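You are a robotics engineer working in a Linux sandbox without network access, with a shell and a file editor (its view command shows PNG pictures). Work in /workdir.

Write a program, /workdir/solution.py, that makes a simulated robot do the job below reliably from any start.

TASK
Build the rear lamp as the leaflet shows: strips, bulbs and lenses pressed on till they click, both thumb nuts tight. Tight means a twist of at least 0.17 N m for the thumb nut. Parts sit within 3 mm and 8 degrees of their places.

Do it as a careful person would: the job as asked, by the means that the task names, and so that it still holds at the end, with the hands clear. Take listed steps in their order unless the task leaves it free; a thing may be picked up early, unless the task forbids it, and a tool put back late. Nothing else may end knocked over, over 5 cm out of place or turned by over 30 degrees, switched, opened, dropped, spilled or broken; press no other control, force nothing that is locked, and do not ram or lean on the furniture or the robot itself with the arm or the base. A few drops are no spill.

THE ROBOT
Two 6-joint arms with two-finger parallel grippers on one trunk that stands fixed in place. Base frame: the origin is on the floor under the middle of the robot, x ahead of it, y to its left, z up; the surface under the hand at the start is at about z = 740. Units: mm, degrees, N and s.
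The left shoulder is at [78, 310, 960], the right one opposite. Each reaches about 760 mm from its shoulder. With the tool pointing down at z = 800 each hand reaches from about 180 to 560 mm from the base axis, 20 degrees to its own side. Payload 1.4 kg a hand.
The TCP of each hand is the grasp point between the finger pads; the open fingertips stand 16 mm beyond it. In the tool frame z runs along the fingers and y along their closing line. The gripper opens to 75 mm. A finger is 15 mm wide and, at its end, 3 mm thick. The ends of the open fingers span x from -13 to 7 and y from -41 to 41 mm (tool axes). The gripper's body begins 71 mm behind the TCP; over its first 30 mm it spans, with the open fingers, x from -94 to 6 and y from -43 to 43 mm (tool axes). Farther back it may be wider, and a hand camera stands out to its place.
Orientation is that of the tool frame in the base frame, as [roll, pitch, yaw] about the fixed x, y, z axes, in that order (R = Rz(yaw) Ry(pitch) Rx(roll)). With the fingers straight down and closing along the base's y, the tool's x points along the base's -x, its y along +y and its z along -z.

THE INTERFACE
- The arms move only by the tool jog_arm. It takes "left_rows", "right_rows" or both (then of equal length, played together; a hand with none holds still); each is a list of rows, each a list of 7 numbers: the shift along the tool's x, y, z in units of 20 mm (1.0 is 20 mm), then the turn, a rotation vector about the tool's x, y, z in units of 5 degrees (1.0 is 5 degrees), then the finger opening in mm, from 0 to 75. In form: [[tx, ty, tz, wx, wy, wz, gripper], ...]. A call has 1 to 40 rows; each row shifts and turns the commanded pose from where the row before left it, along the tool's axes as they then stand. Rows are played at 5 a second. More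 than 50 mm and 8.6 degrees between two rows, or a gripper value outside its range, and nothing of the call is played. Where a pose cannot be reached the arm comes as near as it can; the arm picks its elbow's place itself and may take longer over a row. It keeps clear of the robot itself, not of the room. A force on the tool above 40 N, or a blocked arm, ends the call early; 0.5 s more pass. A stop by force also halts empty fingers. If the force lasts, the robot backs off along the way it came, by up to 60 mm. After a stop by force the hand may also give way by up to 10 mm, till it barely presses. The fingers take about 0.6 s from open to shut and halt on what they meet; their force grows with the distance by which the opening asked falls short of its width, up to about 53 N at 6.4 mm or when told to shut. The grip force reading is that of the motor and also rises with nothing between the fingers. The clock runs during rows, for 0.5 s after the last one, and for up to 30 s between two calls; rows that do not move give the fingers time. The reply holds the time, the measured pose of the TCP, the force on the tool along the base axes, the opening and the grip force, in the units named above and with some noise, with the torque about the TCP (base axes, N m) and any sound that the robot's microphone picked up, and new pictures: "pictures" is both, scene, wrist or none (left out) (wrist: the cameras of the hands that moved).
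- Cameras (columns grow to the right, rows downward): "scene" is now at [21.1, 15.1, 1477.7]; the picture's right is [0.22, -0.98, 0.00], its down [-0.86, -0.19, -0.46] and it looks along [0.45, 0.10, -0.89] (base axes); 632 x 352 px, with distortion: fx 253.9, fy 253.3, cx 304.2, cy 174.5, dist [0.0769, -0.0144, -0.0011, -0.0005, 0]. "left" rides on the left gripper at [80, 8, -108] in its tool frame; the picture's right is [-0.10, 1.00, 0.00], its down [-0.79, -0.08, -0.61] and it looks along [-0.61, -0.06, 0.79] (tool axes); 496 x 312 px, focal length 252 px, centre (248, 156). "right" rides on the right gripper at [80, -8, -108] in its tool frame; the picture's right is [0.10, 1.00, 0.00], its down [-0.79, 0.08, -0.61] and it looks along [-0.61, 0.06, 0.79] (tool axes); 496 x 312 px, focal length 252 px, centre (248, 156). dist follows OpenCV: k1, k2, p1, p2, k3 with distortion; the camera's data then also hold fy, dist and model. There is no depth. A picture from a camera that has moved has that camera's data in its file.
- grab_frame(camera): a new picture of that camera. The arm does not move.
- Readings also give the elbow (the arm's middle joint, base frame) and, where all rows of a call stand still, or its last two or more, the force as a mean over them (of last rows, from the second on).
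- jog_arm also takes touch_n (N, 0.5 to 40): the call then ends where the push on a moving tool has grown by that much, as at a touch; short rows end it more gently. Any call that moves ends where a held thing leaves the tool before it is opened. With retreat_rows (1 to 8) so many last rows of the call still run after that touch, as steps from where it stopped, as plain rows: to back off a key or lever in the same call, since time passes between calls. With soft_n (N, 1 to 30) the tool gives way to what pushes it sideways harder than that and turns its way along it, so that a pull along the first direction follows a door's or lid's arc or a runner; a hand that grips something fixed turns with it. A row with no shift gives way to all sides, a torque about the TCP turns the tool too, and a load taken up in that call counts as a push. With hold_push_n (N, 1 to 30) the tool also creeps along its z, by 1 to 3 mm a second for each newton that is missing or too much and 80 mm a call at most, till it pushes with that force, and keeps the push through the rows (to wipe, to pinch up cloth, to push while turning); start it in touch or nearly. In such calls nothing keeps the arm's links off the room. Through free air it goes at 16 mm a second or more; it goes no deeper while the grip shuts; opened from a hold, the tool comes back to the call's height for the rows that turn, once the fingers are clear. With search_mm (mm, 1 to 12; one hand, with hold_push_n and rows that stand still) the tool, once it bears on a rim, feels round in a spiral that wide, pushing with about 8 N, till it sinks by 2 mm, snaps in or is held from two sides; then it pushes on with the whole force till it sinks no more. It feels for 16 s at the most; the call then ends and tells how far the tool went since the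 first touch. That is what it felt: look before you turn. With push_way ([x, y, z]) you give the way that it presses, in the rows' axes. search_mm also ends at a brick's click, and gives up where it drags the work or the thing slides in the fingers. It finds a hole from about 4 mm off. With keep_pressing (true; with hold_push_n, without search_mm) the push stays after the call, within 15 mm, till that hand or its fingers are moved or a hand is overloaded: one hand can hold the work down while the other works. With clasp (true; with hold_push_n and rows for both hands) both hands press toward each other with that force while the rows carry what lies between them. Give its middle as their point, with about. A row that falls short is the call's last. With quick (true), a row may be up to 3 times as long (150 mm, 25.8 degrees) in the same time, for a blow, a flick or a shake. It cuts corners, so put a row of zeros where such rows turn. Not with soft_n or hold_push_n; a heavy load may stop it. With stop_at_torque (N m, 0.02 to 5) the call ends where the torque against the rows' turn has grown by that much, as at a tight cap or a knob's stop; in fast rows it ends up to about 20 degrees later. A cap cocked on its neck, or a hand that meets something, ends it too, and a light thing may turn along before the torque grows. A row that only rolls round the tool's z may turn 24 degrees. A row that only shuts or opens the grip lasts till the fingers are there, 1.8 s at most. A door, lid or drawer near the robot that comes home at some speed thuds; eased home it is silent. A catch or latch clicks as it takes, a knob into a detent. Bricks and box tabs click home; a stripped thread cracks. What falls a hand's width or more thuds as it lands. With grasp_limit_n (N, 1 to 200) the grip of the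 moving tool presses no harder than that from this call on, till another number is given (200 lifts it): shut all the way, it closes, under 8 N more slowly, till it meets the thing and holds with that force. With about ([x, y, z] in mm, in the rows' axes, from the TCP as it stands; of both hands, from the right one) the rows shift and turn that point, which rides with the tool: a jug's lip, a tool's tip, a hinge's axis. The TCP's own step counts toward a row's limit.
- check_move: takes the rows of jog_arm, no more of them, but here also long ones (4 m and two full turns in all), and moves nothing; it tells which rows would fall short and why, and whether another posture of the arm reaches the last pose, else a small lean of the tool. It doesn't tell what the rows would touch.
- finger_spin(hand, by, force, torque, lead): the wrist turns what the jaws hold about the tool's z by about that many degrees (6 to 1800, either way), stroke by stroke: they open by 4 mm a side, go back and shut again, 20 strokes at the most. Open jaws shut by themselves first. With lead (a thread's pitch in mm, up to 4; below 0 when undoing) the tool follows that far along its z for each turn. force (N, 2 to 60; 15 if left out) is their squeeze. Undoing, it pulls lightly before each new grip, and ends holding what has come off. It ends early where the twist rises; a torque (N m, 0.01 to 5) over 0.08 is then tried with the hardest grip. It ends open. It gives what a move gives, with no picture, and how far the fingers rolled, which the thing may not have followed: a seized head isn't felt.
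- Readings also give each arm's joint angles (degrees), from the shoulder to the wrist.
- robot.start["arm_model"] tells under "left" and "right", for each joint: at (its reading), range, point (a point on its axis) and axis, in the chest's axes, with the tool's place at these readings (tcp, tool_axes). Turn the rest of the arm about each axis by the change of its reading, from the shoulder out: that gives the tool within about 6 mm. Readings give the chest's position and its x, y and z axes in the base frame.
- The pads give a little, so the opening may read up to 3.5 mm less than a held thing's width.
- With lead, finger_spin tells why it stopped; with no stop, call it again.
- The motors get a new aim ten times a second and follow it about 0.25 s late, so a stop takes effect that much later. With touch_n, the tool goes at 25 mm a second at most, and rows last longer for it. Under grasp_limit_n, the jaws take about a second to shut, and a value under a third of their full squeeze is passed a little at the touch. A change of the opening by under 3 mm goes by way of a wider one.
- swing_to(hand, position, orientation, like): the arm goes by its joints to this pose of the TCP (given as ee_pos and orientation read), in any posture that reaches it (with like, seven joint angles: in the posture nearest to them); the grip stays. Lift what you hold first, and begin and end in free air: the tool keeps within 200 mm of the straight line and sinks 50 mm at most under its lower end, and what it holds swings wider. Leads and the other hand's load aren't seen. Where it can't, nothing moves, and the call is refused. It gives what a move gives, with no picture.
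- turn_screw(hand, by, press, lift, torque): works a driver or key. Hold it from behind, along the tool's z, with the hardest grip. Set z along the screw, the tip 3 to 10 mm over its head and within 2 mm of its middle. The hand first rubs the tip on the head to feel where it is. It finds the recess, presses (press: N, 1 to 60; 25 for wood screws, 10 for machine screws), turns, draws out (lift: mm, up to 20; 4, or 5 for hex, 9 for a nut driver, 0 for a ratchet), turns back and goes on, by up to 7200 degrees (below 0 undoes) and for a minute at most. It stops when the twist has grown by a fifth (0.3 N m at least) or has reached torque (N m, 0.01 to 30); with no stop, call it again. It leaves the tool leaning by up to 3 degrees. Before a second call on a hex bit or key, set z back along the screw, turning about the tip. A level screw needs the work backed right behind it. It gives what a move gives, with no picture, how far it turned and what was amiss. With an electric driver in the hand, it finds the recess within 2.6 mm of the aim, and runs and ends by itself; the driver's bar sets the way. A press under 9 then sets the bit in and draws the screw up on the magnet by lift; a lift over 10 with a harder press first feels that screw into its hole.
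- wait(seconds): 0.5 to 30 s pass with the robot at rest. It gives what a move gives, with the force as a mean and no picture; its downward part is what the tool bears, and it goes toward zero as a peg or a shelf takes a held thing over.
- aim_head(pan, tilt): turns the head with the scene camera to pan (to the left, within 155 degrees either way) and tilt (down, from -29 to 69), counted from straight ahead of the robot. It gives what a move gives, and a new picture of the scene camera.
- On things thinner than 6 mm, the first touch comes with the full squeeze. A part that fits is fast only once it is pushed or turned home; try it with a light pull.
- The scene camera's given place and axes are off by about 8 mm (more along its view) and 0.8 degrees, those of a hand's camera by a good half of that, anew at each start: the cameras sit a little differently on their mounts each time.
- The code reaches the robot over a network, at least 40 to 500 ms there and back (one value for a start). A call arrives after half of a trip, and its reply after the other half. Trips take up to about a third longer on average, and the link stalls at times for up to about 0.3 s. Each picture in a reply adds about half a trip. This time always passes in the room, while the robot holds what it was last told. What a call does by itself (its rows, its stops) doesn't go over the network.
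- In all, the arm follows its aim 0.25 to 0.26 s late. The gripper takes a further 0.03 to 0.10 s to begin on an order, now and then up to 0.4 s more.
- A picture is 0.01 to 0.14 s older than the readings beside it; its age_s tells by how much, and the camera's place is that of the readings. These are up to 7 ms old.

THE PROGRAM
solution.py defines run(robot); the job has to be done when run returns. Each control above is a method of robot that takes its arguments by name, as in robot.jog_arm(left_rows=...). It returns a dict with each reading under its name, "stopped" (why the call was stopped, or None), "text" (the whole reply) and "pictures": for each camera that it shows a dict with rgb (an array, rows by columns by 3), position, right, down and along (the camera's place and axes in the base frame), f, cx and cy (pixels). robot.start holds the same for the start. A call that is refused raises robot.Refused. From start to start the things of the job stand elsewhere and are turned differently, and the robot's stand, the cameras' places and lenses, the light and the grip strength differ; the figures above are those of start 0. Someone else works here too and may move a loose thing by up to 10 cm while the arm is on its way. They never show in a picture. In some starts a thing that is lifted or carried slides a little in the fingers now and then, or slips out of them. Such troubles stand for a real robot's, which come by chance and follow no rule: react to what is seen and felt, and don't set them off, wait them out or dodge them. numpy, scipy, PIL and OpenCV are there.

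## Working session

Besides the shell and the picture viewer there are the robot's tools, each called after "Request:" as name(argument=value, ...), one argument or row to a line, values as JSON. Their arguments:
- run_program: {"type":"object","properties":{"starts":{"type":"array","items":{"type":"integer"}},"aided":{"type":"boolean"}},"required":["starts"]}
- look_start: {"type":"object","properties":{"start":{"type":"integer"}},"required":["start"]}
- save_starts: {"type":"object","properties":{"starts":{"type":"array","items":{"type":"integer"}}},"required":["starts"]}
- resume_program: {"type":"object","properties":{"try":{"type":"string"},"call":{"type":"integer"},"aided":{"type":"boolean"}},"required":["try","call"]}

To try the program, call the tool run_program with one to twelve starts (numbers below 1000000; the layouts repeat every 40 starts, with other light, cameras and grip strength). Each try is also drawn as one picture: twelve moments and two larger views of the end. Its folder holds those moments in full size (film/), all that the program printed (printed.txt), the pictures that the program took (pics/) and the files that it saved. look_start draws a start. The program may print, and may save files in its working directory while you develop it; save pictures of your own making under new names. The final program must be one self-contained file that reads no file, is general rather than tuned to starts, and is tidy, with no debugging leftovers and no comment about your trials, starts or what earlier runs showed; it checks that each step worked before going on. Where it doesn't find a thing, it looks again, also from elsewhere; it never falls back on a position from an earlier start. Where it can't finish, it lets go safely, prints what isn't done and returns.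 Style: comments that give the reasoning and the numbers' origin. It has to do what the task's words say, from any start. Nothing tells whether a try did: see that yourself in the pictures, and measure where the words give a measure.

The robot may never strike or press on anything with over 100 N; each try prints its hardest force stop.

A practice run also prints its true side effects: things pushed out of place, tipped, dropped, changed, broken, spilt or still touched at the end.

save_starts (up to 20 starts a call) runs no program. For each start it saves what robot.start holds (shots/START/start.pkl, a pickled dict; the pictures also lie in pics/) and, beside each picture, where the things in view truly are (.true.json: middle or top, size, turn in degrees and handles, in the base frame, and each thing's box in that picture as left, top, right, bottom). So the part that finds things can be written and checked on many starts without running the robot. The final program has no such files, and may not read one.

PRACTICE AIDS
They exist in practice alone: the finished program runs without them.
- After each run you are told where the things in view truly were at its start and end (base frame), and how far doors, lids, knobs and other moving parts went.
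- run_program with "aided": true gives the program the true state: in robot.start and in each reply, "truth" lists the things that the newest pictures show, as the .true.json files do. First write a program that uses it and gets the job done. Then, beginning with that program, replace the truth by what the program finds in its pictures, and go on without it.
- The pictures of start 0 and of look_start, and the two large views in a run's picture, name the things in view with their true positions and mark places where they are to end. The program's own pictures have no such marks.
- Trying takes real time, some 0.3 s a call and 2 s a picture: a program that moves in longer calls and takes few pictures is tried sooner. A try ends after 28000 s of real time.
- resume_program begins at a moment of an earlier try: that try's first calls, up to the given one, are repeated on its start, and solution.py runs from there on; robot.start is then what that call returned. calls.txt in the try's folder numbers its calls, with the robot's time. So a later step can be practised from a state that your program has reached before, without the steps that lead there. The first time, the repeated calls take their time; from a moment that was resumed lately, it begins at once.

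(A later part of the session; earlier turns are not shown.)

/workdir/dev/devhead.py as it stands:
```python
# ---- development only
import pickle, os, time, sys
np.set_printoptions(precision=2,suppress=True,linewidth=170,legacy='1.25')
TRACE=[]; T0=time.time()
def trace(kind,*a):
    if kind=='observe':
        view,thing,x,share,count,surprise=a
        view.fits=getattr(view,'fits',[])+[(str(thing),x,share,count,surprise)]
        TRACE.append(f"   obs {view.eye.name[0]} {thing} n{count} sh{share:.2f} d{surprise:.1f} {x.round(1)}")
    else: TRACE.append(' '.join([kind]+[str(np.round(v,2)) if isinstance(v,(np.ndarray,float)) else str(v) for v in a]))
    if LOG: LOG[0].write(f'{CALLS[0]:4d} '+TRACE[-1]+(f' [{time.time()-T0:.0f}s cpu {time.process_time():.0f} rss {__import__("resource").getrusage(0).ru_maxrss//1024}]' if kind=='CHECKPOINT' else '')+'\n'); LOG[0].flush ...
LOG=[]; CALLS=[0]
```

```bash
cd /workdir && wc -l src/* && ls exp dev && cat exp/base.py && cat dev/build.py
```

```text
     9 src/00_head.py
   136 src/10_geometry.py
    95 src/20_shapes.py
   237 src/25_parts.py
   191 src/30_vision.py
   143 src/40_filter.py
   252 src/50_world.py
    93 src/55_room.py
   163 src/60_arm.py
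   208 src/65_planning.py
   270 src/70_handling.py
    88 src/72_nuts.py
   150 src/75_search.py
    96 src/80_job.py
  2131 total
dev:
arm0.py
ba.pkl
ba.py
ba2.pkl
ba2.py
base0.py
build.py
bundle.py
cal1.py
cal6.pkl
common.py
cu.py
cu2.py
devhead.py
devtail.py
ed.py
ev.sh
fing.py
fing0.pkl
fing1.pkl
fing2.py
geo0.py
hM.pkl
hM2.pkl
kin0.py
layouts.pkl
ld.py
logwrap.py
map.py
mock.py
mont.py
obs6.pkl
off.py
ortho.py
ov.py
reach.py
replay.py
sol.py
t1.py
t10.py
t11.py
t12.py
t13.py
t14.py
t15.py
t16.py
t17.py
t18.py
t18h.py
t19.py
t2.py
t20.py
t21.py
t22.py
t23.py
t24.py
t25.py
t26.py
t27.py
t28.py
t29.py
t3.py
t30.py
t31.py
t32.py
t33.py
t34.py
t35.py
t36.py
t37.py
t38.py
t39.py
t4.py
t40.py
t41.py
t42.py
t43.py
t44.py
t45.py
t46.py
t47.py
t48.py
t49.py
t5.py
t50.py
t6.py
t7.py
t8.py
t9.py
tmp.py
tr.sh

exp:
base.py
e1.py
e10.py
e11.py
e12.py
e2.py
e3.py
e4.py
e5.py
e6.py
e7.py
e8.py
e9.py
def getjob(robot):
    robot=Logged(robot)
    if 'RESUME' in globals():
        job=restore(RESUME,Link(robot))
        job.steps=list(STEPS)[len([t for t in job.world.things if t.on is job.world.housing]):]
    else: job=Job(robot)
    if 'ONLY' in globals(): job.steps=[STEPS[i] for i in ONLY]
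    return job
SEATS=[(k,c,raised(s,6*(k=='nut'))) for k,c,s in STEPS]
def ALTERNATE(job): return int(job.world.housing.slots[0]+abs(job.link.robot.start['left_ee_pos'][0])*10)%3!=0
def probe(job):
    trace('PROBE',ALTERNATE(job),job.link.clicks,job.link.pops); checkpoint(job,'built')
    if job.link.clicks-job.link.pops>=10: return
    for lens in [t for t in job.world.things if t.kind=='lens']:
        arm=min(job.arms,key=lambda a:stretch(lens.pose[:3,3],a)); job.take_turn(arm)
        top=tool_pose(put(lens.pose,(0,0,40+16)),heading(lens.pose[:3,3]-shoulder(arm.sign)))
        arm.travel(arm.near(raised(top,25)),0)
        for h in (2,-4,-10,-18,-6,25):
            arm.line(raised(top,h),mm=3,still=3,touching=True)
        trace('PROBE',str(lens),job.link.clicks,job.link.pops)
import sys,glob
parts=[open(f).read() for f in sorted(glob.glob('/workdir/src/[0-9]*.py'))]
extra=[open(f'/workdir/{f}').read() for f in ['dev/devhead.py','dev/devtail.py']+[a for a in sys.argv[1:] if a.endswith('.py')]]
sets='\n'.join(a for a in sys.argv[1:] if '=' in a)
src=''.join(parts)+'\n'+'\n'.join(extra)+'\n'+sets+'\n'
compile(src,'solution.py','exec'); open('/workdir/solution.py','w').write(src); print('built',src.count('\n'))
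```

```bash
cd /workdir && cat src/00_head.py src/10_geometry.py src/20_shapes.py src/25_parts.py
```

```text
"""Builds the rear lamp: strips, reflector cups, bulbs, lenses, bezel, thumb nuts.

Lengths are in mm, angles in degrees, forces in N; a pose is a 4 x 4 matrix.
"""
from itertools import product

import cv2
import numpy as np


# ---------------------------------------------------------------- geometry

UP = np.array([0., 0., 1.])
DOWN = np.diag([-1., 1., -1.])      # tool axes with the fingers straight down
norm = np.linalg.norm


def rot(vector):
    return cv2.Rodrigues(np.radians(np.asarray(vector, float)))[0]


def pose(point=(0, 0, 0), turn=(0, 0, 0)):
    T = np.eye(4)
    T[:3, :3] = turn if np.ndim(turn) == 2 else rot(turn)
    T[:3, 3] = point
    return T


def inv(T):
    return pose(-T[:3, 3] @ T[:3, :3], T[:3, :3].T)


def put(T, points):
    return np.asarray(points, float) @ T[:3, :3].T + T[:3, 3]


def step(x):
    return pose(x[:3], x[3:6])


def gap(A, B):
    """The step (shift, rotation vector) that leads from pose A to pose B, in A's axes."""
    D = inv(A) @ B
    w = np.array([D[2, 1] - D[1, 2], D[0, 2] - D[2, 0], D[1, 0] - D[0, 1]]) / 2
    angle = np.degrees(np.arctan2(norm(w), (np.trace(D) - 2) / 2))
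    return np.concatenate([D[:3, 3], w * angle / max(norm(w), 1e-12)])


def spin(yaw):
    return pose(turn=(0, 0, yaw))


def shifted(T, by):
    return pose(by) @ T


def raised(T, by):
    return shifted(T, (0, 0, by))


def heading(vector):
    return np.degrees(np.arctan2(vector[1], vector[0]))


def along(yaw):
    return np.array([np.cos(np.radians(yaw)), np.sin(np.radians(yaw)), 0.])


def wrap(angle, period=360):
    return (angle + period / 2) % period - period / 2


def lean(T):
    """Angle between a pose's z axis and the vertical."""
    return np.degrees(np.arccos(np.clip(T[2, 2], -1, 1)))


def apart(A, B):
    return norm(A[:2, 3] - B[:2, 3])


def tool_pose(point, yaw=0, tilt=0):
    """Fingers down, closing line level; tilt swings the fingertips forward, towards yaw."""
    return pose(point, rot((0, 0, yaw)) @ rot((0, -tilt, 0)) @ DOWN)


def slopes(function, size, h=0.01):
    """Jacobian of a function of a vector, at zero."""
    f0 = function(np.zeros(size))
    return np.stack([(function(h * e) - f0) / h for e in np.eye(size)], -1)


# ---------------------------------------------------------------- kinematics
# Axes, link lengths and ranges are those of robot.start["arm_model"]. sign is +1 for the
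# left arm and -1 for the right. The joints: turret, shoulder, elbow, wrist pitch, yaw, roll.

JOINT_LOW = np.array([-148., -88., 2., -88., 2., -118.])
JOINT_HIGH = np.array([173., 118., 175., 88., 178., 118.])
UPPER_ARM, FOREARM, FOREARM_BEND = 264., np.hypot(245, 60), np.degrees(np.arctan2(60, 245))
WRIST_LINK = 74.
WRIST_IN_TOOL = np.array([-44., 0., -166.3])


def shoulder(sign):
    return np.array([60., 300. * sign, 960.])


def chain(sign, q):
    """Poses of shoulder, elbow, wrist pitch joint, wrist centre and tool."""
    frames = [pose(shoulder(sign), (0, 0, -sign * q[0])) @ pose((20, 0, 0), (0, q[1], 0))]
    for link in (pose((0, 0, UPPER_ARM), (0, q[2] - 90, 0)),
                 pose((245, 0, 60), (0, q[3] - 90, 0)),
                 pose((0, 0, -WRIST_LINK), rot((sign * (q[4] - 90), 0, 0)) @ rot((0, 0, sign * q[5]))),
                 pose(WRIST_IN_TOOL, DOWN)):
        frames.append(frames[-1] @ link)
    return frames


def forward(sign, q):
    return chain(sign, q)[-1]


def joints(sign, T):
    """Joint angles for a tool pose; beyond reach the elbow comes out past its range."""
    wrist = put(T, WRIST_IN_TOOL) - shoulder(sign)
    turret = heading(wrist)
    Q = rot((0, 0, -turret)) @ T[:3, :3] @ DOWN
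    pitch = np.arctan2(Q[0, 2], Q[2, 2])
    r = norm(wrist[:2]) + WRIST_LINK * np.sin(pitch) - 20
    z = wrist[2] + WRIST_LINK * np.cos(pitch)
    d = np.hypot(r, z)
    at_shoulder, at_elbow = np.degrees(np.arccos(np.clip(
        [(UPPER_ARM ** 2 + d * d - FOREARM ** 2) / (2 * UPPER_ARM * d),
         (UPPER_ARM ** 2 + FOREARM ** 2 - d * d) / (2 * UPPER_ARM * FOREARM)], -1, 1)))
    upper = 90 - heading((r, z)) - at_shoulder
    elbow = 180 + FOREARM_BEND - at_elbow
    return np.array([-sign * turret, upper, elbow, wrap(np.degrees(pitch) - upper - elbow + 180),
                     90 - sign * np.degrees(np.arcsin(np.clip(Q[1, 2], -1, 1))),
                     sign * heading((Q[1, 1], Q[1, 0]))])


def joint_room(q):
    """Degrees left to the nearest joint limit; the elbow also has to stay bent by 10."""
    return min((q - JOINT_LOW).min(), (JOINT_HIGH - q).min(), q[2] - FOREARM_BEND - 10)


# ---------------------------------------------------------------- shapes
# All sizes were measured in pictures of the hand cameras. A part's origin is the middle
# of its underside.

# Which way the colour changes from outside an edge to inside it (red, green, blue).
ANY, REDDER = (0, 0, 0), (.77, -.45, -.45)
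LIGHTER, DARKER = (.58, .58, .58), (-.58, -.58, -.58)


def circle(r, z, count=16, at=(0, 0), start=0., stop=360.):
    a = np.radians(start + (np.arange(count) + .5) * (stop - start) / count)
    return np.c_[at[0] + r * np.cos(a), at[1] + r * np.sin(a), np.full(count, float(z))]


def grid(xs, ys, zs):
    return np.array(np.meshgrid(xs, ys, zs), float).reshape(3, -1).T


def solid(bottom, top, half=(0, 0), radius=0., at=(0, 0), bore=-1e3):
    """An upright block with rounded corners: a box, a cylinder or, with a bore, a ring."""
    return [*at, (bottom + top) / 2, *half, (top - bottom) / 2, radius, bore]


class Shape:
    """What a camera sees of a thing.

    An edge is a row of: point, the normals of the two faces that meet there, the change
    of colour across it, whether it also shows while both faces are in view (then the
    second one counts as inside), and how far it can be trusted.
    """

    def __init__(self):
        self.edges = np.zeros((0, 14))
        self.lumps = []     # convex point sets; they hide what lies behind them
        self.drums = []     # (radius, bottom, top) about the z axis: hide the thing's own edges
        self.mouths = []    # (radius, z) of a hollow's mouth: what lies inside shows only through it
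        self.probes = []    # (points, {tint: weight}): colours expected in and around it
        self.solids = []    # what the arms must keep clear of, see solid()

    def add(self, points, first, second, change, crease=False, trust=1.):
        columns = [np.broadcast_to(c, (len(points), 3)) for c in (points, first, second, change)]
        flags = np.broadcast_to((crease, trust), (len(points), 2))
        self.edges = np.vstack([self.edges, np.c_[(*columns, flags)]])

    def turned(self, profile, change, at=(0, 0), count=32, creases=(), sides=()):
        """A body of revolution; the profile's (radius, z) run with the material on the left."""
        profile = np.array(profile, float)
        d = np.diff(profile, axis=0)
        normals = np.c_[d[:, 1], -d[:, 0]] / norm(d, axis=1)[:, None]
        for i in range(1, len(profile) - 1):
            first, second = (circle(*n, count) for n in normals[i - 1:i + 1])
            self.add(circle(*profile[i], count, at), first, second, change, i in creases)
        for i in sides:     # a round wall shows its outline on one of many lines
            facets = circle(*normals[i], 72)
            lines = max(2, round(norm(d[i]) / 4))
            for share in (np.arange(lines) + .5) / lines:
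                self.add(circle(*(profile[i] + share * d[i]), 72, at, 2.5, 362.5),
                         facets, np.roll(facets, -1, 0), change)

    def boxed(self, half, profile, change, at=(0, 0), spacing=4., trim=2.):
        """A rectangular body; the profile's (offset from the rectangle, z) run upwards."""
        profile = np.array(profile, float)
        d = np.diff(profile, axis=0)
        normals = np.c_[d[:, 1], -d[:, 0]] / norm(d, axis=1)[:, None]
        for side in range(4):
            out, run = along(90 * side), along(90 * side + 90)
            length = half[1 - side % 2] - trim
            row = np.linspace(-length, length, int(2 * length / spacing) + 2)[:, None] * run
            for i in range(1, len(profile) - 1):
                middle = out * (half[side % 2] + profile[i, 0]) + (*at, profile[i, 1])
                first, second = (out * n[0] + UP * n[1] for n in normals[i - 1:i + 1])
                self.add(middle + row, first, second, change)

    def keep(self, test):
        self.edges = self.edges[test(*self.edges[:, :3].T)]

    def visible(self, eye):
        """The edges that make an outline as seen from this point."""
        edges = self.edges
        ray = eye - edges[:, :3]
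        first, second = (ray * edges[:, 3:6]).sum(1), (ray * edges[:, 6:9]).sum(1)
        edges = edges[(first * second < 0) | ((edges[:, 12] > 0) & (first > 0) & (second > 0))]
        for radius, bottom, top in self.drums:
            point, ray = edges[:, :3], eye - edges[:, :3]
            enter, leave = (np.maximum(z - point[:, 2], 0) / ray[:, 2] for z in (bottom, top))
            nearest = -(point[:, :2] * ray[:, :2]).sum(1) / (ray[:, :2] ** 2).sum(1)
            passes = point[:, :2] + np.clip(nearest, enter, leave)[:, None] * ray[:, :2]
            edges = edges[(norm(passes, axis=1) > radius - .3) | (point[:, 2] > top - .1)]
        for radius, z in self.mouths:
            point, ray = edges[:, :3], eye - edges[:, :3]
            passes = point[:, :2] + ray[:, :2] * (z - point[:, 2:]) / ray[:, 2:]
            edges = edges[(norm(passes, axis=1) < radius) | (norm(point[:, :2], axis=1) > radius)]
        return edges


TABLE = 740.            # given with the task; the filter absorbs what it is off by
TABLE_HALF = np.array([650., 350.])
# The leaflet leans back from its foot line, its x axis; it is read from the side of -y.
LEAFLET_HALF = np.array([210., 148.5])
LEAFLET_FACE = pose(turn=(60, 0, 0)) @ pose((0, LEAFLET_HALF[1], 0))
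DECK = 24.              # top of the housing above the table
SOCKETS = [(u, 18) for u in (-111, -37, 37, 111)]     # in the housing's frame, TURN to FOG
FRAMES = [(u, -41) for u in (-100, 100)]
STUDS = [(u, 18) for u in (-175, 175)]
RACK = [(u, 0) for u in (-65.5, -21.8, 21.8, 65.5)]     # the bulb rack's slots, 6 mm above the table
LIGHTS = ["orange", "red", "white", "red"]              # the leaflet's colours, TURN to FOG


def surround(r, bottom, top, margin):
    """Points just outside the outline of an upright cylinder whose x axis faces the camera."""
    return np.vstack([circle(r + margin, top, 8, start=80, stop=280),
                      circle(r + margin, bottom, 8, start=-100, stop=100)])


def drum(r, bottom, top, at=(0, 0)):
    return np.vstack([circle(r, bottom, 16, at), circle(r, top, 16, at)])


def rim(half, z, count=10):
    """Points along a rectangle."""
    return np.vstack([grid(np.linspace(-half[0], half[0], count), (-half[1], half[1]), [z]),
                      grid((-half[0], half[0]), np.linspace(-half[1], half[1], count // 2), [z])])


def bulb_shape(colour):
    shape = Shape()
    shape.turned([(0, 16.9), (8.5, 16.9), (8.5, 30.3), (5.6, 33.5), (0, 33.5)],
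                 ANY if colour == "white" else REDDER, count=24, sides=[1, 2])
    shape.lumps = [drum(9, 2, 34)]
    shape.solids = [solid(0, 34, radius=9)]
    tints = {"white": .4, "bright": .6} if colour == "white" else {colour: 1}     # brighter than bezel and rack
    shape.probes = [(np.vstack([circle(5.5, z, 6) for z in (20, 26, 31)]), tints),
                    (surround(9, 12, 33, 4), {name: -weight for name, weight in tints.items()})]
    return shape


def bladed_shape(colour):
    """A bulb with its grey collar and flat blade, which show well against the dark housing only."""
    shape = bulb_shape(colour)
    shape.turned([(0, 9.6), (8.8, 9.6), (8.8, 16), (8.8, 17)], ANY, sides=[1])
    shape.boxed((7.9, 2.35), [(-1, .35), (0, .35), (0, 9)], LIGHTER, spacing=1.5, trim=.8)
    for x, y in grid((-1, 1), (-1, 1), [0])[:, :2]:
        shape.add(grid([7.9 * x], [2.35 * y], np.arange(1, 9, 1.5)), (x, 0, 0), (0, y, 0), LIGHTER)
    shape.drums = [(8.8, 9.6, 10.6)]
    return shape


def lens_shape(colour):
    shape = Shape()
    shape.turned([(0, 0), (28.7, 0), (28.7, 3.2), (26, 3.2), (26, 36.6), (21.7, 40), (0, 40)],
                 ANY if colour == "white" else REDDER, count=48, sides=[3])
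    shape.drums = [(25.8, 0, 36.6)]
    shape.lumps = [np.vstack([circle(29, 0), circle(27, 39)])]
    shape.solids = [solid(0, 40, radius=26), solid(0, 3.2, radius=28.7)]
    shape.probes = [(np.vstack([circle(21, 38, 12), circle(10, 38, 4), circle(22, 8, 8)]), {colour: 1}),
                    (surround(27, 0, 39, 6), {colour: -1})]
    return shape


def cup_shape():
    shape = Shape()
    shape.turned([(0, 0), (21.7, 0), (21.7, 13.8), (20.45, 15), (12.4, 4.3)], ANY, count=40)
    shape.edges[:40, 13] = .3       # its side mirrors the table
    shape.add(circle(12.4, 4.3, 32), -circle(1, 0, 32), circle(-.3, .95, 32), ANY, True)
    shape.mouths = [(20, 15)]
    shape.lumps = [drum(21.5, 0, 15)]
    shape.solids = [solid(0, 15, radius=21.5, bore=19), solid(0, 9, radius=21.5, bore=13)]
    shape.probes = [(np.vstack([circle(19.5, 14, 14), circle(16, 8, 10, start=70, stop=290)]),
                     {"table": -.6, "white": .4}),
                    (surround(21.5, -3, 15, 6), {"table": .6, "white": -.4})]
    return shape


def nut_shape():
    shape = Shape()
    shape.turned([(0, 4.9), (11.2, 4.9), (11.2, 15), (0, 15)], DARKER, count=24, sides=[1])
    shape.add(circle(2.8, 15, 12), -circle(1, 0, 12), UP, LIGHTER, True)
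    shape.lumps = [drum(11.5, 0, 15)]
    shape.solids = [solid(0, 15, radius=11.5)]
    shape.probes = [(np.vstack([circle(8, 14, 8), circle(8, 8, 8)]), {"dark": 1}),
                    (surround(11.5, 4, 15, 4), {"dark": -1})]
    return shape


def strip_shape():
    shape = Shape()
    shape.boxed((45, 12), [(0, .8), (0, 13.2), (-1, 13.2)], ANY)
    shape.edges[:, 12] = 1      # its sides mirror what is around, so the top stands out from them
    shape.boxed((45, 12), [(-1, .8), (0, .8), (0, 13.2)], REDDER)
    for x, y in grid((-1, 1), (-1, 1), [0])[:, :2]:
        shape.add(grid([45 * x], [12 * y], (4, 7, 10)), (x, 0, 0), (0, y, 0), REDDER)
    shape.lumps = [grid((-45, 45), (-12, 12), (0, 13))]
    shape.solids = [solid(0, 14, (45, 12))]
    shape.probes = [(rim((41, 8), 7), {"red": 1}), (rim((55, 22), 7), {"red": -1})]
    return shape


def bezel_shape():
    shape = Shape()
    rings = [(u, 0) for u, _ in SOCKETS]
    for at in rings:
        shape.turned([(0, 0), (32, 0), (32, 8.6), (0, 8.6)], ANY, at, 40)
    shape.keep(lambda x, y, z: abs(y) > 17)
    for radius, count, at in [(27.2, 40, at) for at in rings] + [(3.55, 10, (u, 0)) for u, _ in STUDS]:
        shape.add(circle(radius, 8.6, count, at), -circle(1, 0, count), UP, ANY, True)
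    for side in (-1, 1):    # the webs
        row = grid([-170, -162, -154, -146, -76, -72, -2, 2, 72, 76, 146, 154, 162, 170], [14 * side], [0])
        shape.add(row, -UP, (0, side, 0), ANY)
        shape.add(row + 8.6 * UP, (0, side, 0), UP, ANY)
    webs = [((u, 0), (10, 14)) for u in (-74, 0, 74)] + [((u, 0), (25, 14)) for u in (-163, 163)]
    shape.lumps = [grid((u - a, u + a), (-b, b), (0, 9)) for (u, _), (a, b) in webs] + [
        np.vstack([circle(r, z, 3, at, start, start + 65) for r in (27, 32) for z in (0, 9)])
        for at in rings for start in range(0, 360, 45)]
    shape.solids = [solid(0, 9, radius=32, at=at, bore=27) for at in rings] + [
        solid(0, 9, half, at=at) for at, half in webs]
    full = [circle(29.6, 7, 8, at) for at in rings] + [grid((-165, -150, -74, 0, 74, 150, 165), (-7, 7), [7])]
    clear = [circle(14, 4, 4, at) for at in rings] + [
        grid((-165, -74, 0, 74, 165), (-30, 30), [4]), grid((-200, 200), (-5, 5), [4])]
    shape.probes = [(np.vstack(full), {"grey": 1}), (np.vstack(clear), {"grey": -1})]
    return shape


def housing_shape():
    shape = Shape()
    shape.boxed((194.4, 61), [(-9, DECK - 22), (0, DECK - 22), (0, DECK - 2.3), (-2.3, DECK), (-9, DECK)],
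                DARKER, spacing=7, trim=8)
    shape.edges[:, 13] = .1     # the rounded, glossy sides give a poor outline
    for u, v in SOCKETS:
        shape.turned([(0, DECK), (11.8, DECK), (11.8, DECK + 9.6), (0, DECK + 9.6)], LIGHTER, (u, v))
        shape.edges[-64:-32, 13] = .3
        for side in (-1, 1):    # the slot
            shape.add(grid(u + np.linspace(-6, 6, 6), [v + 2.7 * side], [DECK + 8.5]),
                      (0, -side, 0), UP, LIGHTER, True)
    top = DECK + 4.5
    for at in FRAMES:           # only their top edges are sharp
        shape.boxed((48.7, 15.75), [(0, DECK), (0, top), (-1, top)], LIGHTER, at)
        shape.boxed((46.1, 13.15), [(1, top), (0, top), (0, DECK)], LIGHTER, at)
    shape.lumps = [grid((-195, 195), (-62, 62), (0, DECK))]
    shape.solids = [solid(0, DECK, (195, 62))] + [solid(0, DECK + 10, radius=12, at=at) for at in SOCKETS] + [
        solid(0, top, (49, 16), at=at) for at in FRAMES] + [solid(0, 49, radius=3, at=at) for at in STUDS]
    shape.probes = [(rim((186, 54), DECK - 3, 20), {"dark": .8}),
                    (rim((212, 80), DECK / 2, 20), {"dark": -.8}),
                    (np.vstack([circle(7, DECK + 8, 4, at) for at in SOCKETS]), {"white": .2})]
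    return shape


def rack_shape():
    shape = Shape()
    shape.boxed((89.5, 19.5), [(-1, 0), (0, 0), (0, 5.3), (-1, 5.3)], ANY, spacing=6)
    for u, _ in RACK:
        shape.turned([(0, 5.3), (11.2, 5.3), (11.2, 15), (0, 15)], ANY, (u, 0), 16)
        for side in (-1, 1):
            shape.add(grid(u + np.linspace(-6, 6, 4), [2.8 * side], [14.5]), (0, -side, 0), UP, LIGHTER, True)
    shape.solids = [solid(0, 6, (90, 20))] + [solid(0, 16, radius=12, at=at) for at in RACK]
    shape.probes = [(rim((84, 14), 5, 14), {"white": 1}), (rim((101, 31), 2, 14), {"white": -1})]
    return shape


def table_shape():
    shape = Shape()
    shape.boxed(TABLE_HALF, [(-9, -25), (0, -25), (0, 0), (-9, 0)], ANY, spacing=25)
    shape.keep(lambda x, y, z: z > -1)
    # Walls stand a little beyond the table's back and sides.
    shape.solids = [solid(-50, 0, TABLE_HALF), solid(0, 999, (999, 100), at=(0, TABLE_HALF[1] + 140))] + [
        solid(0, 999, (100, 999), at=(side * (TABLE_HALF[0] + 150), 0)) for side in (-1, 1)]
    shape.probes = [(rim(TABLE_HALF - 22, 0, 24), {"table": 1}), (rim(TABLE_HALF + 22, 0, 24), {"table": -1})]
    return shape


def leaflet_shape():
    shape = Shape()
    shape.boxed(LEAFLET_HALF, [(-9, -1), (0, -1), (0, 0), (-9, 0)], LIGHTER, spacing=10)
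    shape.edges = shape.edges[shape.edges[:, 2] == 0]
    shape.edges[:, 12] = 1
    shape.edges[:, :3] = put(LEAFLET_FACE, shape.edges[:, :3])
    for columns in (slice(3, 6), slice(6, 9)):
        shape.edges[:, columns] = shape.edges[:, columns] @ LEAFLET_FACE[:3, :3].T
    shape.lumps = [put(LEAFLET_FACE, rim(LEAFLET_HALF + 8, 0))]
    shape.solids = [solid(0, z + 20, (215, 80 - z * .289), at=(0, 75 + z * .289)) for z in range(0, 260, 20)]
    inside, outside = (put(LEAFLET_FACE, rim(LEAFLET_HALF + d, 0, 16)) for d in (-12, 14))
    shape.probes = [(inside, {"white": 1}), (outside[outside[:, 2] < 150], {"white": -1})]
    return shape


SHAPES = {("table", None): table_shape(), ("leaflet", None): leaflet_shape(),
          ("cup", None): cup_shape(), ("nut", None): nut_shape(), ("strip", None): strip_shape(),
          ("bezel", None): bezel_shape(), ("housing", None): housing_shape(), ("rack", None): rack_shape(),
          **{(kind, colour): make(colour) for colour in LIGHTS
             for kind, make in (("bulb", bulb_shape), ("bladed", bladed_shape), ("lens", lens_shape))}}
ROUND = ("bulb", "lens", "cup", "nut")
# The loose things, large ones first: how many there are, and how well colours and outline
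# have to fit. The limits lie between what the things score and what anything else does.
EVIDENT = {("bezel", None): (1, .75, .6), ("strip", None): (2, .75, .5),
           ("lens", "red"): (2, .6, .6), ("lens", "orange"): (1, .6, .6), ("lens", "white"): (1, .5, .52),
           ("cup", None): (4, .5, .55), ("rack", None): (1, .4, .57), ("nut", None): (2, .55, .66),
           ("bulb", "red"): (2, .55, .88), ("bulb", "orange"): (1, .55, .88), ("bulb", "white"): (1, .65, .7)}

# A finger's outline as the hand camera sees it, in the tool's frame: x, thickness, z.
FINGER = np.array([(6.7, 24.9, -53.3), (6.7, 7.4, -11.9), (6.5, 2.6, 16), (5.9, .1, 15.8),
                   (-4.4, .1, 15.9), (-17.3, .1, 1.5), (-47, 2.1, -31)])


def finger_shape(opening, eye):
    shape = Shape()
    for side in (-1, 1):
        corners = (FINGER + (0, opening / 2, 0)) * (1, side, 1)
        for a, b in zip(corners, corners[1:]):
            count = int(np.clip(norm(b - a) / 3, 2, 12))
            out = side * np.cross(b - a, eye - a)
            sight = np.cross(out, b - a)
            out, sight = out / norm(out), sight / norm(sight)
            shape.add(a + (np.arange(count)[:, None] + .5) / count * (b - a), out + sight, out - sight, DARKER)
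        base = grid((-60, 7), (side * opening / 2, side * (opening / 2 + 26)), [-72])
        shape.lumps += [corners[1:], np.vstack([corners[[0, 1, 5, 6]], base])]
    shape.lumps.append(grid((-94, 8), (-78, 78), (-63, -80)))
    return shape


# The plate that the arms stand on hangs over the table's front edge.
PLATE = grid((-150, 148), (-405, 405), (880, 894))


def arm_lumps(sign, q):
    """Convex bodies around an arm's links, for what it hides."""
    frames = chain(sign, q)
    knots = [shoulder(sign) - 50 * UP] + [f[:3, 3] for f in frames[:4]] + [put(frames[4], (-44, 0, -80))]
    ball = np.vstack([np.eye(3), -np.eye(3), grid((-1, 1), (-1, 1), (-1, 1)) / 1.73]) * 62
    return [np.vstack([a + ball, b + ball]) for a, b in zip(knots, knots[1:])] + [
        put(frames[4], grid((-94, 10), (-65, 65), (-100, 16))),
        put(frames[4], grid((-20, 108), (-25, 25), (-140, -95)))]
```

```bash
cd /workdir && cat src/30_vision.py src/40_filter.py
```

```text
# ---------------------------------------------------------------- pictures

TONE = np.array([.07, -.19])    # the table's colour in an average camera, see find_tints


def ramp(x, low, high):
    return np.clip((x - low) / (high - low), 0, 1)


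def blur(image, sigma):
    return cv2.GaussianBlur(image, (0, 0), sigma)


class View:
    """One picture. free marks the pixels that show something else than the gripper."""

    def __init__(self, picture):
        self.rgb = picture["rgb"].astype(np.float32)
        self.focal = np.array([picture["f"], picture.get("fy", picture["f"])])
        self.centre = np.array([picture["cx"], picture["cy"]]) - .5
        self.distortion = picture.get("dist")
        axes = np.linalg.svd(np.c_[picture["right"], picture["down"], picture["along"]])
        self.given = pose(picture["position"], axes[0] @ axes[2])
        self.free = np.ones(self.rgb.shape[:2], np.uint8)
        smooth = blur(self.rgb, .8)
        self.slope = [cv2.Scharr(smooth, cv2.CV_32F, *d) / 32 for d in ((1, 0), (0, 1))]
        self.tints = {}

    def pixels(self, points):
        u = points[..., :2] / np.maximum(points[..., 2:], 1.)
        if self.distortion is not None:
            k1, k2, p1, p2, k3 = self.distortion
            x, y = u[..., 0], u[..., 1]
            r = np.minimum(x * x + y * y, 3)
            u = np.stack([x * k + 2 * p1 * x * y + p2 * (r + 2 * x * x),
                          y * k + p1 * (r + 2 * y * y) + 2 * p2 * x * y], -1)
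        return u * self.focal + self.centre

    @staticmethod
    def sample(image, pixels):
        """The image's values at an array of pixels; zero outside of it."""
        flat = np.clip(pixels.reshape(-1, 2), -9, 9999).astype(np.float32)
        padded = np.resize(flat, (len(flat) // 1024 + 1, 1024, 2))
        values = cv2.remap(image, padded, None, cv2.INTER_LINEAR)
        return values.reshape(-1, *image.shape[2:])[:len(flat)].reshape(pixels.shape[:-1] + image.shape[2:])

    def paint(self, mask, lumps, value, grow):
        """Draws convex point sets, given in the camera's frame."""
        for lump in lumps:
            front, back = lump[lump[:, 2] > 10, None], lump[lump[:, 2] <= 10]
            if len(front):      # what lies behind the camera is cut off
                cuts = front + (back - front) * (front[..., 2:] - 10) / (front - back)[..., 2:]
                lump = np.vstack([front[:, 0], cuts.reshape(-1, 3)])
                hull = cv2.convexHull(np.round(self.pixels(lump)).astype(np.int32))
                cv2.fillConvexPoly(mask, hull, value)
                cv2.polylines(mask, [hull], True, value, 2 * grow + 1)

    def find_tints(self, bare, tone):
        """Rates each pixel for each colour class, against the bare table around it.

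        bare marks where the table may show; tone is the table's (red, blue) over green, as
        logarithms. Ratios of colours don't change in shadows, and the local table colour
        takes out the camera's colour cast. Returns the tone as found in this picture.
        """
        log = np.log(blur(self.rgb, .8) + 6)
        look = np.dstack([log[..., 0] - log[..., 1], log[..., 2] - log[..., 1], log.mean(2)])
        for reach in (.16, .1, .06, .04):
            table = bare & (norm(look[..., :2] - tone, axis=2) < reach) & (look[..., 2] > 3.9 + 3 * (reach - .04))
            if table.sum() > 1500:
                tone = np.median(look[table][:, :2], 0)
        level = np.median(look[table][:, 2]) if table.sum() > 1500 else 4.8
        sums = np.dstack([look * table[..., None], table]).astype(np.float32)
        sums = cv2.resize(blur(cv2.resize(sums, None, fx=.25, fy=.25, interpolation=cv2.INTER_AREA), 4),
                          table.shape[::-1]) + 1e-3 * np.array([*tone, level, 1], np.float32)
        red, blue, light = np.moveaxis(look - sums[..., :3] / sums[..., 3:], 2, 0)
        coloured = ramp(red, .2, .45)
        yellow = ramp(-blue / np.maximum(red, .1), .35, .65)
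        grey = ramp(blue - .3 * red, .025, .085) * (1 - coloured)
        dark = ramp(-light, .45, .8)
        odd = np.maximum(ramp(np.hypot(red, blue), .03, .09), ramp(abs(light), .12, .35))
        self.tints = {"red": coloured * (1 - yellow), "orange": coloured * yellow,
                      "dark": grey * dark, "white": grey * (1 - dark), "grey": grey, "table": 1 - odd,
                      "bright": grey * ramp(light, .02, .16)}
        return tone

    def outline(self, shape, M, free):
        """A shape's edges in view at pose M in the camera's frame: edges, pixels, outward normals."""
        edges = shape.visible(inv(M)[:3, 3])
        points = put(M, edges[:, :3])
        at = self.pixels(points)
        first, second = edges[:, 3:6], edges[:, 6:9]
        tangent = np.cross(first, second)
        facing = ((inv(M)[:3, 3] - edges[:, :3]) * second).sum(1)[:, None] > 0
        outward = np.where(facing, np.cross(second, tangent), np.cross(tangent, first))
        run, out = (self.pixels(points + .1 * d @ M[:3, :3].T) - at for d in (tangent, outward))
        normals = run[:, ::-1] * (1, -1) / (norm(run, axis=1)[:, None] + 1e-12)
        normals *= np.sign((normals * out).sum(1))[:, None]
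        seen = (self.sample(free, at) > 0) & (points[:, 2] > 30)
        return edges[seen], at[seen], normals[seen]

    def contrast(self, pixels, normals, change):
        """The strength of an edge of the expected way and colour at these pixels (edge, trial, 2)."""
        gx, gy = (self.sample(s, pixels) for s in self.slope)
        nx, ny = normals[:, 0, None, None], normals[:, 1, None, None]
        across, askew = gx * nx + gy * ny, gx * ny - gy * nx
        known = change.any(1)[:, None]
        strength = np.where(known, -(across * change[:, None]).sum(2), norm(across, axis=2))
        return strength - .5 * np.where(known, abs((askew * change[:, None]).sum(2)), norm(askew, axis=2))

    def nearest_edges(self, at, normals, change, reach, least):
        """Looks along each normal for an edge of the picture: its distance, and whether there is one."""
        steps = np.arange(-reach, reach + .01, .5)
        strength = self.contrast(at[:, None] + steps[:, None] * normals[:, None], normals, change)
        before, middle, after = strength[:, :-2], strength[:, 1:-1], strength[:, 2:]
        peak = (middle > before) & (middle >= after) & (middle > least * 1.73)
        best = (peak * np.sqrt(abs(middle)) * np.exp(-.5 * (steps[1:-1] / reach) ** 2)).argmax(1)
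        pick = np.arange(len(at)), best
        fine = .25 * (before - after)[pick] / np.minimum((before - 2 * middle + after)[pick], -1e-6)
        return steps[1:-1][best] + fine, peak[pick]

    def sweep(self, shape, M, prior, free):
        """Slides a shape's outline over all places that the prior allows.

        Returns the step to the best one, and by how many pixels the outline may still be off.
        """
        edges, at, normals = (a[::len(a) // 120 + 1] for a in self.outline(shape, M, free))
        if len(edges) < 8:
            return np.zeros(6), 0
        J = slopes(lambda d: self.pixels(put(M @ step(d), edges[:, :3])), 6)
        G = J.mean(0)
        C = G @ prior @ G.T + .3 * np.eye(2)
        gain = prior @ G.T @ np.linalg.inv(C)
        variances, axes = np.linalg.eigh(C)
        trials = grid(*(np.linspace(-4, 4, 1 + 2 * int(min(4 * v ** .5, 22))) for v in variances), [0])[:, :2]
        trials = trials[norm(trials, axis=1) <= 4]
        steps = (trials * variances ** .5) @ axes.T @ gain.T
        strength = self.contrast(at[:, None] + np.einsum("npk,tk->ntp", J, steps), normals, edges[:, 9:12])
        score = np.average(np.sqrt(np.clip(strength, 0, 16)), 0, edges[:, 13]) - .012 * (trials ** 2).sum(1)
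        rest = np.einsum("npk,kl,npl->n", J, prior - gain @ G @ prior, J)
        return steps[score.argmax()], np.sqrt(rest.mean() + max(variances[1] / 200, .3))

    def fit(self, shape, M, prior, free, reaches=(3, 2, 2), worth=20, least=1.2, start=np.zeros(6)):
        """Moves a shape from pose M till its outline lies on the picture's edges.

        prior is the covariance of that step. Neighbouring edge points err alike, so all
        together count for no more than worth points of 0.3 px each, and a seventh unknown
        lets the whole outline swell or shrink, as blur and sharpening make it do.
        Returns the step, its covariance, the share of the outline found, and its length.
        """
        x = np.r_[start, 0.]
        stiffness = np.diag(np.full(7, 1 / .25 ** 2))
        stiffness[:6, :6] = np.linalg.inv(prior)
        for reach in reaches:
            now = M @ step(x)
            edges, at, normals = self.outline(shape, now, free)
            if len(edges) < 8:
                return np.zeros(6), prior, 0., 0
            distance, found = self.nearest_edges(at, normals, edges[:, 9:12], reach, least)
            J = slopes(lambda d: (self.pixels(put(now @ step(d), edges[:, :3])) * normals).sum(1), 6)
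            J = np.c_[J, np.ones(len(J))]
            wanted = distance + J[:, :6] @ x[:6]
            trust = edges[:, 13] * min(1, worth / len(J)) / .3 ** 2
            for _ in range(4):
                miss = wanted - J @ x
                weight = found * trust / (1 + (3.5 * miss / reach) ** 2) ** 2
                H = stiffness + J.T @ (J * weight[:, None])
                x = np.linalg.solve(H, J.T @ (weight * wanted))
        share = np.average(found & (abs(wanted - J @ x) < .8), weights=np.sqrt(trust))
        return x[:6], np.linalg.inv(H)[:6, :6], share, len(J)

    def match(self, shape, camera, places, yaws, free):
        """How well the colours fit a shape standing at each of many places (1 at best).

        Without yaws the shape is round, and its x axis is turned towards the camera.
        """
        if yaws is None:
            yaws = heading((camera[:3, 3] - places).T)
        c, s = np.cos(np.radians(yaws))[:, None], np.sin(np.radians(yaws))[:, None]
        score, shown = 0., 1.
        for points, weights in shape.probes:
            x, y, z = points.T
            world = np.stack([c * x - s * y, s * x + c * y, z + 0 * c], -1) + places[:, None]
            at = self.pixels(put(inv(camera), world))
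            seen = self.sample(free, at) > 0
            value = self.sample(sum(w * self.tints[t] for t, w in weights.items()), at)
            score = score + (value * seen).sum(1) / np.maximum(seen.sum(1), .4 * len(points))
            shown = np.minimum(shown, seen.mean(1))
        return score * (shown > .15)


# ---------------------------------------------------------------- what is where
# The arms' readings are off by degrees, and the cameras sit askew. One Kalman filter holds
# these errors together with the poses of all things, so that every look at a thing also
# calibrates the arm that looks.

class Filter:
    def __init__(self):
        self.P = np.zeros((0, 0))
        self.owners = []

    def add(self, owner, sigmas):
        """Takes up unknowns; the owner's nudge() gets their corrections."""
        owner.slots = len(self.P) + np.arange(len(sigmas))
        self.owners.append(owner)
        self.P = np.pad(self.P, (0, len(sigmas)))
        self.fade(owner.slots, sigmas)

    def fade(self, slots, sigmas, keep=0.):
        """Forgets what is known about some unknowns, but for the share to keep."""
        keep = np.broadcast_to(keep, len(slots))
        self.P[slots] *= keep[:, None]
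        self.P[:, slots] *= keep
        self.P[slots, slots] += np.square(sigmas) * (1 - keep ** 2)

    def loosen(self, slots, covariance):
        self.P[np.ix_(slots, slots)] += covariance

    def turn(self, slots, T):
        """Follows a turn of the frame that the six unknowns of a pose are counted in."""
        R = np.kron(np.eye(2), T[:3, :3])
        self.P[slots] = R.T @ self.P[slots]
        self.P[:, slots] = self.P[:, slots] @ R

    def spread(self, slots, A):
        return A @ self.P[np.ix_(slots, slots)] @ A.T

    def update(self, slots, A, prior, x, posterior):
        """A fit has narrowed the quantity A @ unknowns from (0, prior) to (x, posterior)."""
        gain = self.P[:, slots] @ A.T @ np.linalg.inv(prior)
        self.P -= gain @ (prior - posterior) @ gain.T
        self.P = (self.P + self.P.T) / 2
        change = gain @ x
        for owner in self.owners:
            owner.nudge(change[owner.slots])


class Thing:
    """T is its pose in the frame of what it is on: a hand, the housing, or (None) the room."""

    def __init__(self, kind, colour, T):
        self.kind, self.colour, self.T = kind, colour, T
        self.shape = SHAPES[kind, colour]
        self.on = None
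        self.round = kind in ROUND      # a bulb counts as round till its blade has been seen
        self.belief = 0.                # grows with each picture that shows it
        self.failures = []              # the arms and grips with which it went wrong

    @property
    def pose(self):
        return self.on.pose @ self.T if self.on else self.T

    def nudge(self, change):
        self.T = self.T @ step(change)

    def __str__(self):
        return f"{self.colour} {self.kind}" if self.colour else self.kind


class Head:
    """The scene camera. The task gives its error as about 8 mm and 0.8 degrees."""
    SIGMAS = [6, 6, 10, .6, .6, .6]
    RANGE = 1300

    def __init__(self):
        self.name = "scene"
        self.error = np.zeros(6)
        self.tone = TONE

    def nudge(self, change):
        self.error += change

    def camera(self, view, change=0.):
        return view.given @ step(self.error + change)


class Hand:
    """An arm's errors and its camera."""
    # Offsets of the joints, of the arm's foot and of the tool, and the play of the joints.
    PLAY = [.05, .08, .08, .2, .25, .3]
    SIGMAS = [1.5, 1.5, 1.5, 4, 2.5, 3.5] + [4, 4, 4] + [.8, .8, .8, .3, .3, .3] + PLAY
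    RANGE = 450     # at this distance a bulb is 10 pixels wide

    def __init__(self, name):
        self.name = name
        self.sign = 1 if name == "left" else -1
        self.error = np.zeros(len(self.SIGMAS))
        self.tone = TONE
        # The camera's place and axes as the task gives them.
        self.mount = pose((80, 8 * self.sign, -108),
                          rot((0, 0, 5.7 * self.sign)) @ rot((0, -37.6, 0)) @ rot((0, 0, 90)))
        # The joints are off by degrees, yet in the middle of its work the hand is off by
        # a few mm only: there the foot's offset makes up for them.
        middle = np.array([400, 250 * self.sign, 800])
        q = joints(self.sign, tool_pose(middle))
        self.swing = slopes(lambda d: forward(self.sign, q + d)[:3, 3], 6)

    def nudge(self, change):
        self.error += change

    def true(self, q, change=0.):
        """Where the tool truly is at these joint readings."""
        error = self.error + change
        T = forward(self.sign, q + error[:6] + error[15:]) @ step(error[9:15])
        return shifted(T, error[6:9] - self.swing @ error[:6])

    def aim(self, T):
        """The joint readings at which the tool truly is at T."""
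        error = self.error
        T = shifted(T, self.swing @ error[:6] - error[6:9]) @ inv(step(error[9:15]))
        return joints(self.sign, T) - error[:6] - error[15:]

    def slack(self, T):
        """Degrees left to the nearest joint limit at T; both the true joints and their readings must get there."""
        return min(joint_room(self.aim(T)), joint_room(joints(self.sign, T)))

    def camera(self, view, change=0.):
        return self.true(view.joints, change) @ self.mount

    def find_mount(self, views):
        """Finds the camera's place on the gripper from the fingers' outline at several openings."""
        M = inv(self.mount)
        shapes = [finger_shape(view.opening, self.mount[:3, 3]) for view in views]
        whole = np.pad(np.ones(np.subtract(views[0].free.shape, 4), np.uint8), 2)
        for reaches in ((30, 20, 12, 8), (8, 5, 3), (3, 2, 2)):
            spread, shares = np.diag(np.square([4.5, 4.5, 4.5, .4, .4, .4])), []
            M[:3, :3] = self.mount[:3, :3].T if reaches[0] > 3 else M[:3, :3]
            for view, shape in zip(views, shapes):
                x, after, share, _ = view.fit(shape, M, spread, whole, reaches, 30, 6)
                M, spread = M @ step(x), after if reaches[0] < 30 else spread
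                shares.append(share)
        return inv(M), min(shares)
```

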